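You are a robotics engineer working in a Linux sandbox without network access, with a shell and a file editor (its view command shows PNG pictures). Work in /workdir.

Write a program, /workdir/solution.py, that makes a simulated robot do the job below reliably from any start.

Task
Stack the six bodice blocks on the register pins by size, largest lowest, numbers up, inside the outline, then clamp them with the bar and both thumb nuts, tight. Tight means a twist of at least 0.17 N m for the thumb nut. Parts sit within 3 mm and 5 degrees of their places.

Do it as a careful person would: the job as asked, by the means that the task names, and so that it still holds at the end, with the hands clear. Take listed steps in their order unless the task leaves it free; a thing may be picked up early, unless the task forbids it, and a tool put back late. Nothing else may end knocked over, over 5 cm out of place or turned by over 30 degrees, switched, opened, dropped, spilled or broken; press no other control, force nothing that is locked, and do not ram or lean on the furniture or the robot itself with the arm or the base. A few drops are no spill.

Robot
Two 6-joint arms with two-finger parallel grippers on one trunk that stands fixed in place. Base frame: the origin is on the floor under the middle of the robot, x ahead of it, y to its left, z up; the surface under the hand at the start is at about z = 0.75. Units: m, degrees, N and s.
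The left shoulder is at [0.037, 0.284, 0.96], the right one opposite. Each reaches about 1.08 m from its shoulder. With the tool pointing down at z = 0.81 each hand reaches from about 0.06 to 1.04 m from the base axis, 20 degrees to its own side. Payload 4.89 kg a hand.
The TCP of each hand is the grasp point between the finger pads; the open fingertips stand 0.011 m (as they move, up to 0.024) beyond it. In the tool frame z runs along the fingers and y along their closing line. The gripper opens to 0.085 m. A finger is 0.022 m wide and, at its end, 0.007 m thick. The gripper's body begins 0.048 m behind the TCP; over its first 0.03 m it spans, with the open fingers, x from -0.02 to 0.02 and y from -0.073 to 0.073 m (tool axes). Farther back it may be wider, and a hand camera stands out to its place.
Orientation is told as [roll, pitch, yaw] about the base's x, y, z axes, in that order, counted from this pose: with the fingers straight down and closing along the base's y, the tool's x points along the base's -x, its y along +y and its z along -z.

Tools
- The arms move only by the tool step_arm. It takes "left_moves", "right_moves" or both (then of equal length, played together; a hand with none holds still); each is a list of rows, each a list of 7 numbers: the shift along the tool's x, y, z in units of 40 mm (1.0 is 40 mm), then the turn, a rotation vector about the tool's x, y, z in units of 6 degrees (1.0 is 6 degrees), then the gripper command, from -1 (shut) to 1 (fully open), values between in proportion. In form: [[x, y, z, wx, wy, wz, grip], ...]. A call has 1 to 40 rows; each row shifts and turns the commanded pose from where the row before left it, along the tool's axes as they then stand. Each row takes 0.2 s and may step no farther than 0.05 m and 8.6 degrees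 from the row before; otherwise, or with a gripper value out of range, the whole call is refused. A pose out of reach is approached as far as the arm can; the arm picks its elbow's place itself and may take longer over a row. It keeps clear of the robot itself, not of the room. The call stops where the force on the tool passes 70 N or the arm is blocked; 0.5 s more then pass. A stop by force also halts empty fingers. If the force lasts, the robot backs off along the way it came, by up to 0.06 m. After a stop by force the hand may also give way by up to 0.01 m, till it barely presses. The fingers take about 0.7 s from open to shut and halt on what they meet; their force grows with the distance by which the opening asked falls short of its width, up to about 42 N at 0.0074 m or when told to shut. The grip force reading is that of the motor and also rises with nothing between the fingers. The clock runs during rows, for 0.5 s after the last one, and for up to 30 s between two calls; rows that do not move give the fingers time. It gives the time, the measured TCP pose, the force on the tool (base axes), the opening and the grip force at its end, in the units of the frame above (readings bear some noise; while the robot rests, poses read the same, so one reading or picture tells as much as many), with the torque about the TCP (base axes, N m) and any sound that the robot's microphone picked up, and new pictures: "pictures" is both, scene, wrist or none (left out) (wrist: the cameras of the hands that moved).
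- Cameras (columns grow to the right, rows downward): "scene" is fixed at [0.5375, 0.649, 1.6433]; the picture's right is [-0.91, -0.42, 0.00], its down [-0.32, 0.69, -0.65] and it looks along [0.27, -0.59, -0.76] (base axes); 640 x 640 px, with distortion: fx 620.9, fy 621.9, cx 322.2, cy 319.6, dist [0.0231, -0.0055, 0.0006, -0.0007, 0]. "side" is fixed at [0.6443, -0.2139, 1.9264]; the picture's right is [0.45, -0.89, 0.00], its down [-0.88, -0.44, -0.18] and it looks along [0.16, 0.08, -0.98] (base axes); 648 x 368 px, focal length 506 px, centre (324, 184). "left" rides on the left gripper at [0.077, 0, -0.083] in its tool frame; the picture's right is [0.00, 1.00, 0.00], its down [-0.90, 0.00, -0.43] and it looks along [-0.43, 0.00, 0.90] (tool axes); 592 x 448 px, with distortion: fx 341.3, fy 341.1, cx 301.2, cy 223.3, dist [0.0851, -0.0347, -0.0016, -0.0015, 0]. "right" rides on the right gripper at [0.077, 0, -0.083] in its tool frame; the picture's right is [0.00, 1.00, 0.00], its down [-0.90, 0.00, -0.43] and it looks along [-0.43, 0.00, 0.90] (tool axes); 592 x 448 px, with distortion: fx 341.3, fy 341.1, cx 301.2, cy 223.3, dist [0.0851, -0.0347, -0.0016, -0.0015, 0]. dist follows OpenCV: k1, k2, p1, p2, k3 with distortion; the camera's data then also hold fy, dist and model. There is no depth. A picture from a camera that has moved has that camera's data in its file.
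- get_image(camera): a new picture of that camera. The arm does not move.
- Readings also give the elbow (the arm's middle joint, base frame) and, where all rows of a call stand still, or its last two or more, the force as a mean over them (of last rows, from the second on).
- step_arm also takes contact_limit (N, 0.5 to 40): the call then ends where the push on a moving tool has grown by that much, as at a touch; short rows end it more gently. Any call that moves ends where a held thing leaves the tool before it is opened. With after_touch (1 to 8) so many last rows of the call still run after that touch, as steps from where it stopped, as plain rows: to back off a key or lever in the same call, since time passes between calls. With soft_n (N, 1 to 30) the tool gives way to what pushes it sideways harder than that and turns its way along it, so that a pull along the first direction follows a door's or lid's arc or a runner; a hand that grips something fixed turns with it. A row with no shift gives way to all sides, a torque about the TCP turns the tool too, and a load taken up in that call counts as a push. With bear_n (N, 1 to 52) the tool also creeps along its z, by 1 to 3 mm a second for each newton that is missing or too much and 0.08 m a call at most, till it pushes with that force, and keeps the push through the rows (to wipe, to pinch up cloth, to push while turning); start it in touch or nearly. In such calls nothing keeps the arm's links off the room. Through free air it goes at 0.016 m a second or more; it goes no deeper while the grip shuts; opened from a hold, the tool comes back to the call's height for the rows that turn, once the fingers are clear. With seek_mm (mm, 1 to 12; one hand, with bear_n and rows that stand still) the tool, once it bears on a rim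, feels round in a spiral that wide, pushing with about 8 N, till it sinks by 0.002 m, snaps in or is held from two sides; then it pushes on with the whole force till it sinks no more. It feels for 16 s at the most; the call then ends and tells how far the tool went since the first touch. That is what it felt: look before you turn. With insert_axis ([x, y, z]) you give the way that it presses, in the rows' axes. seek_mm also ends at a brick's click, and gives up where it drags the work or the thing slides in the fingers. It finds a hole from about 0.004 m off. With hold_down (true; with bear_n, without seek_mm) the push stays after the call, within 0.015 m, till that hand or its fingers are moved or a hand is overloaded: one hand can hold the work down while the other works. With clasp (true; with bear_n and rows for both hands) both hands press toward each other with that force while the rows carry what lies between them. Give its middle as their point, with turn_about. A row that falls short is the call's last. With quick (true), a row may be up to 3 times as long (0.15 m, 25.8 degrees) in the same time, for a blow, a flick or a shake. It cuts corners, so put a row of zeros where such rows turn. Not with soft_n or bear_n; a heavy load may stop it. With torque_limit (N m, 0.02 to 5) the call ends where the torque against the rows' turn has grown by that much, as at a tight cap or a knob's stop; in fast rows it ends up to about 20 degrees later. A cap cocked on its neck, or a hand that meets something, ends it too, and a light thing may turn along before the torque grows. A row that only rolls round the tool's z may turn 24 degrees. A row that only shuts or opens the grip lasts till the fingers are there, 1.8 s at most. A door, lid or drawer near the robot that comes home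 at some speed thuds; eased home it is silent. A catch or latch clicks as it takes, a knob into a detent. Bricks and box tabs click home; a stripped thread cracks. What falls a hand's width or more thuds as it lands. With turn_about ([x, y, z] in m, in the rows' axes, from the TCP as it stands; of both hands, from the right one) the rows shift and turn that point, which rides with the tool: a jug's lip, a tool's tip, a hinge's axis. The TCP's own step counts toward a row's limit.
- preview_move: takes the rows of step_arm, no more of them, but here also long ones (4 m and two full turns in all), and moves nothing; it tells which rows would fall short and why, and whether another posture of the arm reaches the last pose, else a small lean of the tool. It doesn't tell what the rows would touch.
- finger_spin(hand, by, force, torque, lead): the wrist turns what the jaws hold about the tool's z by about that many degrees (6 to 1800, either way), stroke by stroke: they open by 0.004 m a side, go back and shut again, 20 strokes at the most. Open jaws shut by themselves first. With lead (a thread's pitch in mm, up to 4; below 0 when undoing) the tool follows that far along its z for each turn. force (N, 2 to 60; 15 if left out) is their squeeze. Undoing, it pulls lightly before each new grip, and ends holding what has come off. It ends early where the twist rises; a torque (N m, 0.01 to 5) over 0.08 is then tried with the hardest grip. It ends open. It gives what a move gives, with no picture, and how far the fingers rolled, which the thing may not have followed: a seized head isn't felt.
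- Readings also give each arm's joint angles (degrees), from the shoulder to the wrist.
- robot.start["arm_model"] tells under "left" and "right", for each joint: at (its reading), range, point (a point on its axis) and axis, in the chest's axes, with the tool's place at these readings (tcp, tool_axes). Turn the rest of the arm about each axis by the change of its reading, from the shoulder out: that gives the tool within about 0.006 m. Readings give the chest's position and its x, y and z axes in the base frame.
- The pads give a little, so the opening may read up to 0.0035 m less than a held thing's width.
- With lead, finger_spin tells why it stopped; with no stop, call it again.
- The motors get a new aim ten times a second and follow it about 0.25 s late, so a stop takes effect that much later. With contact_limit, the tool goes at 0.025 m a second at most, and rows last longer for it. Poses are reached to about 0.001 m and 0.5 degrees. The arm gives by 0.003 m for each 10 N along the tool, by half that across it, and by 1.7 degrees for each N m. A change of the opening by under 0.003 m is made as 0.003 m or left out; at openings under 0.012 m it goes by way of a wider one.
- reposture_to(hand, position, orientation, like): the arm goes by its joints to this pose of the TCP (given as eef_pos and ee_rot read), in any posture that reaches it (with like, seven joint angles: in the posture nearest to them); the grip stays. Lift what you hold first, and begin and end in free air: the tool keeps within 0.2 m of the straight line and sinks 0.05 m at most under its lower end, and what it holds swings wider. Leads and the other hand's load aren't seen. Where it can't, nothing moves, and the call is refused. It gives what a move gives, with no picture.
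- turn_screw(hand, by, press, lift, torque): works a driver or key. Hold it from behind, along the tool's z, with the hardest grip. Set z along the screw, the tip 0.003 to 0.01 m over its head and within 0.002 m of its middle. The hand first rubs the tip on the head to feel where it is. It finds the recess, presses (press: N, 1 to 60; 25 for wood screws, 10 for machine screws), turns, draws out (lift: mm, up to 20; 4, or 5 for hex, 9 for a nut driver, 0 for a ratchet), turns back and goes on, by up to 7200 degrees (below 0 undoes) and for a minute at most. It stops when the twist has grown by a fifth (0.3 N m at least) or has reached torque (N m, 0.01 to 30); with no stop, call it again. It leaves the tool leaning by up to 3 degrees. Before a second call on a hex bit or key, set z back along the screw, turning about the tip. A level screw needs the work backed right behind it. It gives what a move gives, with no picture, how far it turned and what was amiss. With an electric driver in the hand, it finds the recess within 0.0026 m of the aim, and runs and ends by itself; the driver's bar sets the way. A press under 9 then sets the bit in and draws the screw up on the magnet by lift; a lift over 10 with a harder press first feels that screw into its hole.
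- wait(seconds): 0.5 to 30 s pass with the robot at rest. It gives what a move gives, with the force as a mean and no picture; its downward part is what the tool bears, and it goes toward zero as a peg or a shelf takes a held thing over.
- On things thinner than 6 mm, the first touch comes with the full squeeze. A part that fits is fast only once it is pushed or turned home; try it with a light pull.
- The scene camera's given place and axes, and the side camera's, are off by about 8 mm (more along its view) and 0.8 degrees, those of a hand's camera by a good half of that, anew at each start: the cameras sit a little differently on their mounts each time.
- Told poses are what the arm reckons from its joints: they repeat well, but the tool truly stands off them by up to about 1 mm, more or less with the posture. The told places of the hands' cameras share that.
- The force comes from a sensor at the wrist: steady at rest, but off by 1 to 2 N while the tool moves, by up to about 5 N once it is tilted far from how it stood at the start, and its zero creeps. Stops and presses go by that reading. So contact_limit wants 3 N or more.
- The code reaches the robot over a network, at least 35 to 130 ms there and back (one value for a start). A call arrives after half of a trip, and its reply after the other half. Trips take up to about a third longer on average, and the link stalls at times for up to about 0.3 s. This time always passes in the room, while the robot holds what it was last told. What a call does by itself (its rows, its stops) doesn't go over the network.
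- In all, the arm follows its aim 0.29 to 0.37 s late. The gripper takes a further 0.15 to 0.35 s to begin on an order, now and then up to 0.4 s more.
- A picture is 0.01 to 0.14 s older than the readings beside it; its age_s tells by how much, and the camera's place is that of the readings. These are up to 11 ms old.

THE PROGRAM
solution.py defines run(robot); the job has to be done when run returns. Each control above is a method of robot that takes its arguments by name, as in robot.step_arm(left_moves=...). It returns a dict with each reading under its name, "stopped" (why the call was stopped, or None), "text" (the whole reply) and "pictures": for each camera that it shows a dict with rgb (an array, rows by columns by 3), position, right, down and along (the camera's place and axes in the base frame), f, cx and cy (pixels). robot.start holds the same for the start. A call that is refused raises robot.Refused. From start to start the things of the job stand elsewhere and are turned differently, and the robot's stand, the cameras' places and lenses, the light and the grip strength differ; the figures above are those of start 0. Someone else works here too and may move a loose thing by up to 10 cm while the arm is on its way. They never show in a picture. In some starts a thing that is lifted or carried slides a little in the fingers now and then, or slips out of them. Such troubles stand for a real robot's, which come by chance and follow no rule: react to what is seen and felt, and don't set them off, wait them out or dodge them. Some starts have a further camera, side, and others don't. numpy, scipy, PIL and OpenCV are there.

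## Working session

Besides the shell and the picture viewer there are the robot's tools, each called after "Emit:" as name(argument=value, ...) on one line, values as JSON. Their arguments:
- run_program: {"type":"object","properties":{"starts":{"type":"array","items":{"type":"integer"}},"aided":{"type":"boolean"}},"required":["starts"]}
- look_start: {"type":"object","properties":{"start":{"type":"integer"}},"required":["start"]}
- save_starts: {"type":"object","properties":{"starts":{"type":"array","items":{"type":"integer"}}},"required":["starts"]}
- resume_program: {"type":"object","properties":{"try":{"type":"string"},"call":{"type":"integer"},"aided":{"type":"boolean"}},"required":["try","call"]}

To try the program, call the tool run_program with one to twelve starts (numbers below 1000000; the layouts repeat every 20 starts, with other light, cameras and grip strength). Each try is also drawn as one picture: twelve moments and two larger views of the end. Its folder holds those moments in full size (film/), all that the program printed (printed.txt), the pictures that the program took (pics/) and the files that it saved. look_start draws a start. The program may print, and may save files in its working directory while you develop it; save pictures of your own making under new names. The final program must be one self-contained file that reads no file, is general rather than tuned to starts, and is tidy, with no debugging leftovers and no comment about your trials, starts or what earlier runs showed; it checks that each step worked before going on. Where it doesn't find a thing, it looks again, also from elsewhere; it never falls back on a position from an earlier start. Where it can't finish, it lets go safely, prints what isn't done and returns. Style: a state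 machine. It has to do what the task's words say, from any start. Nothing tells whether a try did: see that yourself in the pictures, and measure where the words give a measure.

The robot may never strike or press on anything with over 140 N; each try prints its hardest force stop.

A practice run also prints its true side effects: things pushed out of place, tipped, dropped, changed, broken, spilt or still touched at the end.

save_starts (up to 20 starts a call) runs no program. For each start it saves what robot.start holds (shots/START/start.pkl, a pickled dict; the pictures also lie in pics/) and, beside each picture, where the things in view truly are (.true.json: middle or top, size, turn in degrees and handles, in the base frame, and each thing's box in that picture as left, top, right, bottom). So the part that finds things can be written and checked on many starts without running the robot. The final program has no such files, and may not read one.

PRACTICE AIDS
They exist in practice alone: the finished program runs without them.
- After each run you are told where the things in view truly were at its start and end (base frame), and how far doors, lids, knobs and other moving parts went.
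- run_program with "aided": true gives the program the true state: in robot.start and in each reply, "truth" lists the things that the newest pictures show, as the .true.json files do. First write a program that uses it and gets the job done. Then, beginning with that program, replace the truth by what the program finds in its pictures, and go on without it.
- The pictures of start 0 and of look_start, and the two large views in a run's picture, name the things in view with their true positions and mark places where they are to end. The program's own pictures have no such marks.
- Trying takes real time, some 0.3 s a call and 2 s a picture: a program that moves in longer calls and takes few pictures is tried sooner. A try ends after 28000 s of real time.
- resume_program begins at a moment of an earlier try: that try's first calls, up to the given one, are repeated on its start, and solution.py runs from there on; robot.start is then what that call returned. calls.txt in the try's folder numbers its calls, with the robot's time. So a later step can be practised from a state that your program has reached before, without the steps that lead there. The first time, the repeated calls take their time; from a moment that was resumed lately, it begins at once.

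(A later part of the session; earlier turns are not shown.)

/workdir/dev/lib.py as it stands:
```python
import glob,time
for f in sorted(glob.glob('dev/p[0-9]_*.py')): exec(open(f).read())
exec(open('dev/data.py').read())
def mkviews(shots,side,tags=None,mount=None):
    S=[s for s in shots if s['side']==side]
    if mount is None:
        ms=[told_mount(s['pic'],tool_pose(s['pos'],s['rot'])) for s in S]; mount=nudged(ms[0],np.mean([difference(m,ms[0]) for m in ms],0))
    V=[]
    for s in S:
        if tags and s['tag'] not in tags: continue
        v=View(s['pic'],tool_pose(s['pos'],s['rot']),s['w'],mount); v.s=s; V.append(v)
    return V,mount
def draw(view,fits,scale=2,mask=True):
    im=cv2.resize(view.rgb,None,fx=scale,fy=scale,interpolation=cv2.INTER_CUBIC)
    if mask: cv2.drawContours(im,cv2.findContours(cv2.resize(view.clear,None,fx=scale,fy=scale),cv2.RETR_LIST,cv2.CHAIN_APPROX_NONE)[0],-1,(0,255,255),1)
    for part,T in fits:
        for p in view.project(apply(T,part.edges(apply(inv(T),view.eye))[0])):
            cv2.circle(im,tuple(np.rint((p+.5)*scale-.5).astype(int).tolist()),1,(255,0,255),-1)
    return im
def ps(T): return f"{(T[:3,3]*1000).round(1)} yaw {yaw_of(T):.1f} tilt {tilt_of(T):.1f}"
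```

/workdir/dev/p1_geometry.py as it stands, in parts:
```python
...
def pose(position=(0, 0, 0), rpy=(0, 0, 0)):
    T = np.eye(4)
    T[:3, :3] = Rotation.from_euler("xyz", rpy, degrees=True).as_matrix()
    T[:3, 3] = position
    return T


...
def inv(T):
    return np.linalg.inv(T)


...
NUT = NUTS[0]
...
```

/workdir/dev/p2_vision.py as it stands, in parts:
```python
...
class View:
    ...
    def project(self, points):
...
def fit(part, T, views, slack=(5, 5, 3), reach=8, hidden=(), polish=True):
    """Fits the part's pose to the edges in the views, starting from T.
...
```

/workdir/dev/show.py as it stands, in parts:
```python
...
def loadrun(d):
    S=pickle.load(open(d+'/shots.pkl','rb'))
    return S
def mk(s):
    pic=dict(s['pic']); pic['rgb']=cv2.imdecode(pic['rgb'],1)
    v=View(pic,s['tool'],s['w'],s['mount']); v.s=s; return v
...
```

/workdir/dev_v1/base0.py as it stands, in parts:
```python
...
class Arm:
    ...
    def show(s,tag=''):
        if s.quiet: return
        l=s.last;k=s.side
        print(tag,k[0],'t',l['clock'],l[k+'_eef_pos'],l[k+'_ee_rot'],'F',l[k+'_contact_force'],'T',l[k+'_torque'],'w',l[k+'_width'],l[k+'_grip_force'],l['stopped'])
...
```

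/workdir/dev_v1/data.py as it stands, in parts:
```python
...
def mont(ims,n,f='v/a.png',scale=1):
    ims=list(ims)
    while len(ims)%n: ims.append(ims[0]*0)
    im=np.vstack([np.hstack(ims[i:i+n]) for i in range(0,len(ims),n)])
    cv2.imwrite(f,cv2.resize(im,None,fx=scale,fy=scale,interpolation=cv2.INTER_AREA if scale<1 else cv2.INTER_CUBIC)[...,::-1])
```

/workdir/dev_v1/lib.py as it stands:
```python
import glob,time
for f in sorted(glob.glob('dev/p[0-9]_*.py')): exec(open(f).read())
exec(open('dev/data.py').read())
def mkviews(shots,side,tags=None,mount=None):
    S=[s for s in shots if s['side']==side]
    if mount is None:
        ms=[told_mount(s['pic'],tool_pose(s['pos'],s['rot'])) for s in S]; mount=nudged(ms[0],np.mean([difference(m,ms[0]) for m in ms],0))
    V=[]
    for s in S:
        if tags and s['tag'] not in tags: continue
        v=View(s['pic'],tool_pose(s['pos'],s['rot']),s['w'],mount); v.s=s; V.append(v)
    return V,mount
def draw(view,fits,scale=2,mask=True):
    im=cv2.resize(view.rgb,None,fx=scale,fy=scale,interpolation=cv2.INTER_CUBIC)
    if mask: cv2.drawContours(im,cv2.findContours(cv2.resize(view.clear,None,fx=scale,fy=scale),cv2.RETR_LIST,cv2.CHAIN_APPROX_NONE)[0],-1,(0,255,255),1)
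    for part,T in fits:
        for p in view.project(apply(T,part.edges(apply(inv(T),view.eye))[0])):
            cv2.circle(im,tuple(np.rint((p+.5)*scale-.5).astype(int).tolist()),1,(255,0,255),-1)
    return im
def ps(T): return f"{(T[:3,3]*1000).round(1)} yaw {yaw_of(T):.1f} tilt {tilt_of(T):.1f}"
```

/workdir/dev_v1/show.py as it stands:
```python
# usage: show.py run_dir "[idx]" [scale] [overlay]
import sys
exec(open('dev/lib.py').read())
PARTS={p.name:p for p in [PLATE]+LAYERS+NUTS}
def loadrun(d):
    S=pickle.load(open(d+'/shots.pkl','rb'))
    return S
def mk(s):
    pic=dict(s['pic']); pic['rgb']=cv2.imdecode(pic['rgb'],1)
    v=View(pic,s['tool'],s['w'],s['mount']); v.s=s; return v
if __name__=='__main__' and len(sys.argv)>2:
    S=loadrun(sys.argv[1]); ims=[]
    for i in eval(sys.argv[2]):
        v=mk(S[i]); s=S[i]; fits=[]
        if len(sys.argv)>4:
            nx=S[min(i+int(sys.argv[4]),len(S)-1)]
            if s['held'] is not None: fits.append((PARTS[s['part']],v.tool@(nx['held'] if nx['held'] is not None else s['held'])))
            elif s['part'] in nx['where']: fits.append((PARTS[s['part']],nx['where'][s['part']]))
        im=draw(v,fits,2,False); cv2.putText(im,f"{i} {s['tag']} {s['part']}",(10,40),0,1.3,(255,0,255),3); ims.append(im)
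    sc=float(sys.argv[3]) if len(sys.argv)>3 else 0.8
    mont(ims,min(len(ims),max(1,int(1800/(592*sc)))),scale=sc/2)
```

```bash
cd /workdir && for s in 101 103 106 114 116 117 118 119; do echo == $s; awk '/FIND first thumb/{f=1} f' runs/019_start$s/log.txt | grep -E " g [0-9.]+ 10 |SET_DOWN|plan |!!" | sed -E 's/ el [0-9]+//; s/row ([0-9]+).*/STOP \1/; s/joints.*rest/rest/; s/cpu.*//; s/^ +//; s/ w 0.02[0-9]+ g [0-9.]+ 10//' | head -14 | cut -c1-130; done
```

```text
== 101
plan left rpy [  2.  -1. -15.] grip [ 0.  0. 15.] [ 0.   0.  12.9] rest False 
#247 l t525 to [801.8 204.1 840.6] err [ 0.2 -0.6  6.9 -0.1 -0.1 -0. ] F [0.1, -0.7, 0.6] STOP 9
#257 l t541 to [801.1 204.6 841.3] err [-1.2 -0.3  2.1 -0.2  0.1 -0. ] F [-2.7, -2.4, 0.5] STOP 9
plan left rpy [ -2.  46. 175.] grip [  0. -45.   0.] [-14.6   0.    9.8] rest False 
#301 l t816 to [841.5 198.5 838.5] err [-0.2 -0.8  6.   0.2 -0.3  0. ] F [0.7, -2.3, -1.3] STOP 9
#311 l t834 to [841.4 198.7 838. ] err [-0.3  0.6  6.4 -0.  -0.7 -0.1] F [0.6, -2.0, -1.2] STOP 9
SET_DOWN second thumb nut #312 t835
!! Setback('the left arm did not get there: stopped in STOP 5
!! Setback('there is no way to take the second thumb nut')
!! Setback('there is no way to take the second thumb nut')
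!! Setback('there is no way to take the second thumb nut')
!! Setback('there is no way to take the second thumb nut')
!! Setback('there is no way to take the second thumb nut')
!! Setback('there is no way to take the second thumb nut')
== 103
plan left rpy [   1.   23. -176.] grip [ -0. -22. -30.] [-5.8  3.4 11.5] rest False 
#247 l t549 to [689.6 145.3 840.4] err [-1.1  0.4  1.8 -0.3 -0.4 -0.4] F [-1.5, 0.4, 0.4] STOP 10
plan left rpy [  3.   1. -30.] grip [  0.   0. -30.] [ 0.   0.  12.9] rest False 
#292 l t869 to [749.7 144.3 840.1] err [-0.2 -0.   2.7 -0.   0.2 -0.2] F [-0.5, 0.8, 7.1] 
#302 l t885 to [750.6 144.3 839.6] err [-1.1  0.2  3.6 -0.2 -0.2 -0.2] F [0.5, 0.4, 0.1] STOP 9
SET_DOWN second thumb nut #303 t886
plan left rpy [  3.   1. -30.] grip [  0.   0. -30.] [ 0.   0.  12.9] rest False 
#332 l t953 to [750.  144.3 839.6] err [-0.7  0.4  3.6  0.   0.2  0. ] F [-3.6, 0.5, 6.4] 
#341 l t968 to [750.2 144.1 839.9] err [-0.6  0.5  3.5 -0.4  0.1  0. ] F [-4.0, 0.3, 6.4] 
SET_DOWN second thumb nut #342 t970
plan left rpy [  4.   1. -30.] grip [ 0.  0. 90.] [ 0.   0.  12.9] rest False 
#371 l t1036 to [749.9 144.2 839.8] err [-0.2  0.2  2.4 -0.1 -0.1 -0.3] F [-0.1, 1.4, 5.1] 
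== 106
plan left rpy [-0. 30. 90.] grip [  0. -22.   0.] [-6.7  0.  11.5] rest False 
!! Setback('the left arm did not get there: stopped in STOP 2
plan right rpy [-22.  44.  71.] grip [  0. -45. -15.] [-19.5   5.2   4.2] rest False 
#302 r t669 to [765.3  93.  832.8] err [ 0.8  0.6  0.4 -0.2  0.2 -0.4] F [0.0, 1.1, 2.5] 
plan left rpy [  1.  -1. -30.] grip [ 0.  0. 90.] [ 0.   0.  12.9] rest False 
#352 l t1046 to [839.3 101.3 840.3] err [-0.3  0.2  2.9  0.1  0.2  0.1] F [-5.5, 1.2, 6.4] 
#361 l t1061 to [839.9 101.3 840.4] err [-0.4  0.3  2.7  0.1 -0.   0.1] F [-4.7, 0.7, 6.0] 
SET_DOWN second thumb nut #362 t1062
plan left rpy [ 2. -2. -0.] grip [0. 0. 0.] [ 0.   0.  12.9] rest False 
#391 l t1133 to [840.1 101.  839.8] err [-0.5  0.3  2.9  0.2  0.1  0.1] F [-0.9, -0.2, 1.7] STOP 10
#401 l t1149 to [840.7 100.9 839.8] err [-0.2  0.2  2.1 -0.2  0.1 -0.2] F [0.1, -0.4, 1.6] STOP 9
== 114
plan left rpy [  5.  -5. -45.] grip [-0. -7. 45.] [-1.6 -1.6 12.7] rest False 
!! Setback('the left arm did not get there: stopped in STOP 4
plan left rpy [ 1. 51. 31.] grip [180. -52. 150.] [-11.    6.3 -24.6] rest [780.3   9.7 771. ] yaw 63.4 tilt 90.0 
plan left rpy [ -2.   9. 106.] grip [  0. -15. -15.] [-5.1  1.4 15.1] rest False 
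!! Setback('the left arm did not get there: it fell short')
#288 l t709 to [931.5 184.4 840. ] err [ 0.4 -0.3  6.   0.2 -0.3 -0.1] F [-0.2, 1.5, 0.0] STOP 7
!! Setback("the left arm did not get there: stopped in STOP 7
SET_DOWN first thumb nut #290 t712
plan left rpy [-0.  5. 76.] grip [  0. -15. -15.] [-5.1  1.4 15.1] rest False 
SET_DOWN first thumb nut #321 t793
plan left rpy [ 1.  2. 44.] grip [  0. -15.  15.] [-4.8 -1.3 13.7] rest False 
SET_DOWN first thumb nut #344 t856
plan left rpy [-0.  5. 44.] grip [  0. -15.  15.] [-5.1 -1.4 15.1] rest False 
#377 l t936 to [935.3 180.1 843.1] err [ 0.2  0.1  3.4 -0.  -0.  -0.2] F [-1.9, 1.3, 7.4] 
== 116
plan left rpy [ 0. 24. 90.] grip [  0. -22.   0.] [-6.7  0.  11.5] rest False 
#249 l t546 to [797.8 259.5 839.7] err [ 0.4  0.1  6.6 -0.3 -0.1 -0.1] F [0.8, 0.2, 0.2] STOP 9
#259 l t562 to [797.9 259.5 839.6] err [-0.4 -0.3  6.6 -0.2 -0.2 -0.1] F [1.0, 0.6, -0.2] STOP 9
SET_DOWN first thumb nut #260 t563
plan left rpy [  2.   1. -15.] grip [  0.   0. -15.] [ 0.   0.  12.9] rest False 
#289 l t634 to [802.8 259.  841. ] err [-0.8 -0.   2.   0.1  0.1 -0.2] F [-1.6, -2.8, 4.8] 
plan left rpy [ 1. -3.  0.] grip [  0.   0. 150.] [ 0.   0.  12.9] rest False 
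#332 l t910 to [857.6 257.4 840. ] err [-1.2 -0.1  2.8  0.   0.4  0.2] F [-4.6, -1.6, 5.3] 
#342 l t926 to [857.4 257.1 839.7] err [ 0.1 -0.5  7.4  0.2 -0.1 -0.3] F [-0.1, 0.0, 0.6] STOP 9
SET_DOWN second thumb nut #343 t927
plan left rpy [  2.   0. -30.] grip [  0.   0. 150.] [ 0.   0.  12.9] rest False 
#372 l t1001 to [858.  256.9 839.4] err [ 0.4 -0.3  7.2  0.   0.1  0.3] F [-0.7, 0.1, 1.1] STOP 9
#381 l t1015 to [858.  257.2 839.5] err [ 0.4  0.   7.2  0.  -0.2 -0.2] F [-0.3, -0.7, -0.2] STOP 10
SET_DOWN second thumb nut #382 t1016
== 117
plan left rpy [ 1. -1.  0.] grip [0. 0. 0.] [ 0.   0.  12.9] rest False 
#269 l t587 to [647.5 195.9 842.5] err [-0.8  0.   1.9 -0.1 -0.1  0.3] F [0.5, 1.2, 0.0] STOP 8
plan left rpy [  9. -10. -29.] grip [  0.   7. 120.] [-1.2  2.2 14.2] rest False 
#312 l t872 to [702.2 193.6 842.3] err [-0.5 -0.3  2.7  0.2  0.   0.1] F [-5.8, 1.3, 5.2] 
#321 l t886 to [702.2 193.3 842.3] err [-0.3  0.1  2.6 -0.2  0.3  0.2] F [0.3, 1.1, 0.5] STOP 10
SET_DOWN second thumb nut #322 t887
plan left rpy [  2.  -2. -30.] grip [  0.   0. -30.] [ 0.   0.  12.9] rest False 
#351 l t959 to [700.4 193.9 840.1] err [-1.  -0.2  3.1  0.1  0.2 -0.1] F [-0.7, 0.6, -0.1] STOP 8
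#361 l t975 to [700.4 194.  840.7] err [-0.7 -0.2  5.3 -0.3  0.1 -0. ] F [-0.7, 1.2, -0.9] STOP 9
SET_DOWN second thumb nut #362 t976
plan left rpy [  2.  -1. -30.] grip [ 0.  0. 60.] [ 0.   0.  12.9] rest False 
#391 l t1043 to [701.1 193.8 841.7] err [ 0.   0.4  7.4  0.  -0.1  0.1] F [0.2, 1.0, 0.9] STOP 9
#400 l t1057 to [700.7 193.9 841.9] err [-0.8 -0.   3.2 -0.3  0.1 -0. ] F [-0.5, -0.2, -0.2] STOP 8
SET_DOWN second thumb nut #401 t1058
== 118
plan left rpy [  1.  -2. -15.] grip [  0.   0. 135.] [ 0.   0.  12.9] rest False 
#253 l t547 to [761.2 148.8 841.1] err [-0.9 -0.2  2.8  0.1  0.3 -0. ] F [-5.9, -0.7, 7.9] 
#263 l t562 to [761.1 148.7 841.1] err [-0.4 -0.3  6.2 -0.2 -0.2  0.2] F [-0.3, -0.5, 1.7] STOP 9
SET_DOWN first thumb nut #264 t563
plan right rpy [ 1. -8. 15.] grip [  0.  -8. -15.] [-2.2  0.6 12.7] rest False 
#294 r t640 to [758.8 148.8 839.2] err [ 0.   0.3  7.   0.  -0.3  0. ] F [0.6, 1.0, 0.6] STOP 10
#304 r t655 to [759.1 148.7 838.6] err [-0.3 -0.   7.6  0.2 -0.5 -0.2] F [0.0, 0.7, 1.0] STOP 8
SET_DOWN first thumb nut #305 t656
plan right rpy [ 1. -9. 15.] grip [  0.  -7. 105.] [ 0.6 -2.2 12.7] rest False 
#335 r t724 to [758.9 148.9 838.4] err [0.  0.1 7.3 0.3 0.1 0.2] F [0.5, 0.0, 1.0] STOP 9
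#344 r t739 to [758.9 149.  838.5] err [-0.1  0.1  7.2 -0.1  0.1  0. ] F [0.7, 0.6, 0.0] STOP 10
SET_DOWN first thumb nut #345 t740
plan right rpy [ 0. -9. 15.] grip [  0.  -8. -15.] [-2.2  0.6 12.7] rest False 
#374 r t809 to [758.7 148.9 839.6] err [-0.3  0.2  6.7 -0.  -0.3  0.1] F [0.0, 0.5, 1.1] STOP 10
== 119
plan left rpy [   1.   43. -175.] grip [  0. -45.   0.] [-14.6   0.    9.8] rest False 
#263 l t562 to [694.3 103.4 838.5] err [ 0.4 -0.2  5.6 -0.3 -0.4 -0. ] F [1.4, -0.7, 0.9] STOP 10
#273 l t580 to [693.3 104.4 838.5] err [ 0.5 -0.1  5.7 -0.  -0.   0.1] F [1.3, -0.4, 0.0] STOP 9
SET_DOWN first thumb nut #274 t581
plan right rpy [ 3. -1.  0.] grip [ 0.  0. 30.] [ 0.   0.  12.9] rest False 
#292 r t631 to [ 725.7 -190.1  866.4] err [ 2.3 -1.6  2.9 -0.2 -0.  -0.3] F [1.2, -0.4, 0.4] w 0.0382 g 0.0 10 
#305 r t655 to [707.8 100.7 840.2] err [-0.2  0.2  2.5 -0.4  0.2  0.1] F [-1.0, 0.0, 3.3] 
plan left rpy [  3.   0. -30.] grip [0. 0. 0.] [ 0.   0.  12.9] rest False 
#352 l t982 to [760.4  96.8 840.1] err [-0.4 -0.2  3.   0.4  0.2  0. ] F [-0.1, 0.1, 1.0] STOP 8
#361 l t996 to [760.5  96.7 840.5] err [-0.5  0.1  2.6  0.2  0.1  0.1] F [-4.5, 1.0, 7.1] 
SET_DOWN second thumb nut #362 t997
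plan right rpy [ 2. -2. 15.] grip [  0.   0. 105.] [ 0.   0.  12.9] rest False 
#393 r t1069 to [759.8  97.3 840.5] err [-0.4 -0.2  2.8 -0.   0.   0.1] F [-3.6, -0.8, 4.3] 
#402 r t1084 to [760.1  97.5 840.5] err [-0.7 -0.2  2.2  0.1 -0.2 -0.4] F [0.8, 0.1, 0.8] STOP 10
```

```bash
cd /workdir && cat > dev/t13.py <<'EOF'
import sys; sys.argv=sys.argv[:1]
exec(open('dev/show.py').read())
ims=[]
for run,i in (('019_start118',103),('019_start118',104),('019_start118',116),('019_start116',None)):
    S=loadrun('runs/'+run)
    if i is None: i=[k for k,s in enumerate(S) if s['tag']=='align' and 'second' in s['part']][2]
    v=mk(S[i]); f=fit(NUT,v.tool@S[i]['held'],[v],(3,3,8))
    c=v.project(f.pose[None,:3,3])[0].astype(int); sc=5
    im=draw(v,[(NUT,f.pose)],sc,False); ims.append(im[(c[1]-50)*sc:(c[1]+40)*sc,(c[0]-45)*sc:(c[0]+45)*sc])
    print((inv(v.tool)@f.pose)[:3,3]*1000, S[i]['held'][:3,3]*1000)
mont(ims,4,scale=1)
EOF
python3 dev/t13.py
```

```text
[ 0.94385821  0.2241307  12.8541649 ] [ 0.65480719  0.67904119 12.75156656]
[ 1.27403558  0.20503701 12.46104772] [ 1.1735983   0.2189994  12.54953276]
[ 0.60773947  0.08512352 10.72661788] [ 0.27251201  0.10952327 11.20251496]
[ 1.3383338   0.23663534 11.10423715] [ 0.94440607  0.17840896 11.61906547]
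```

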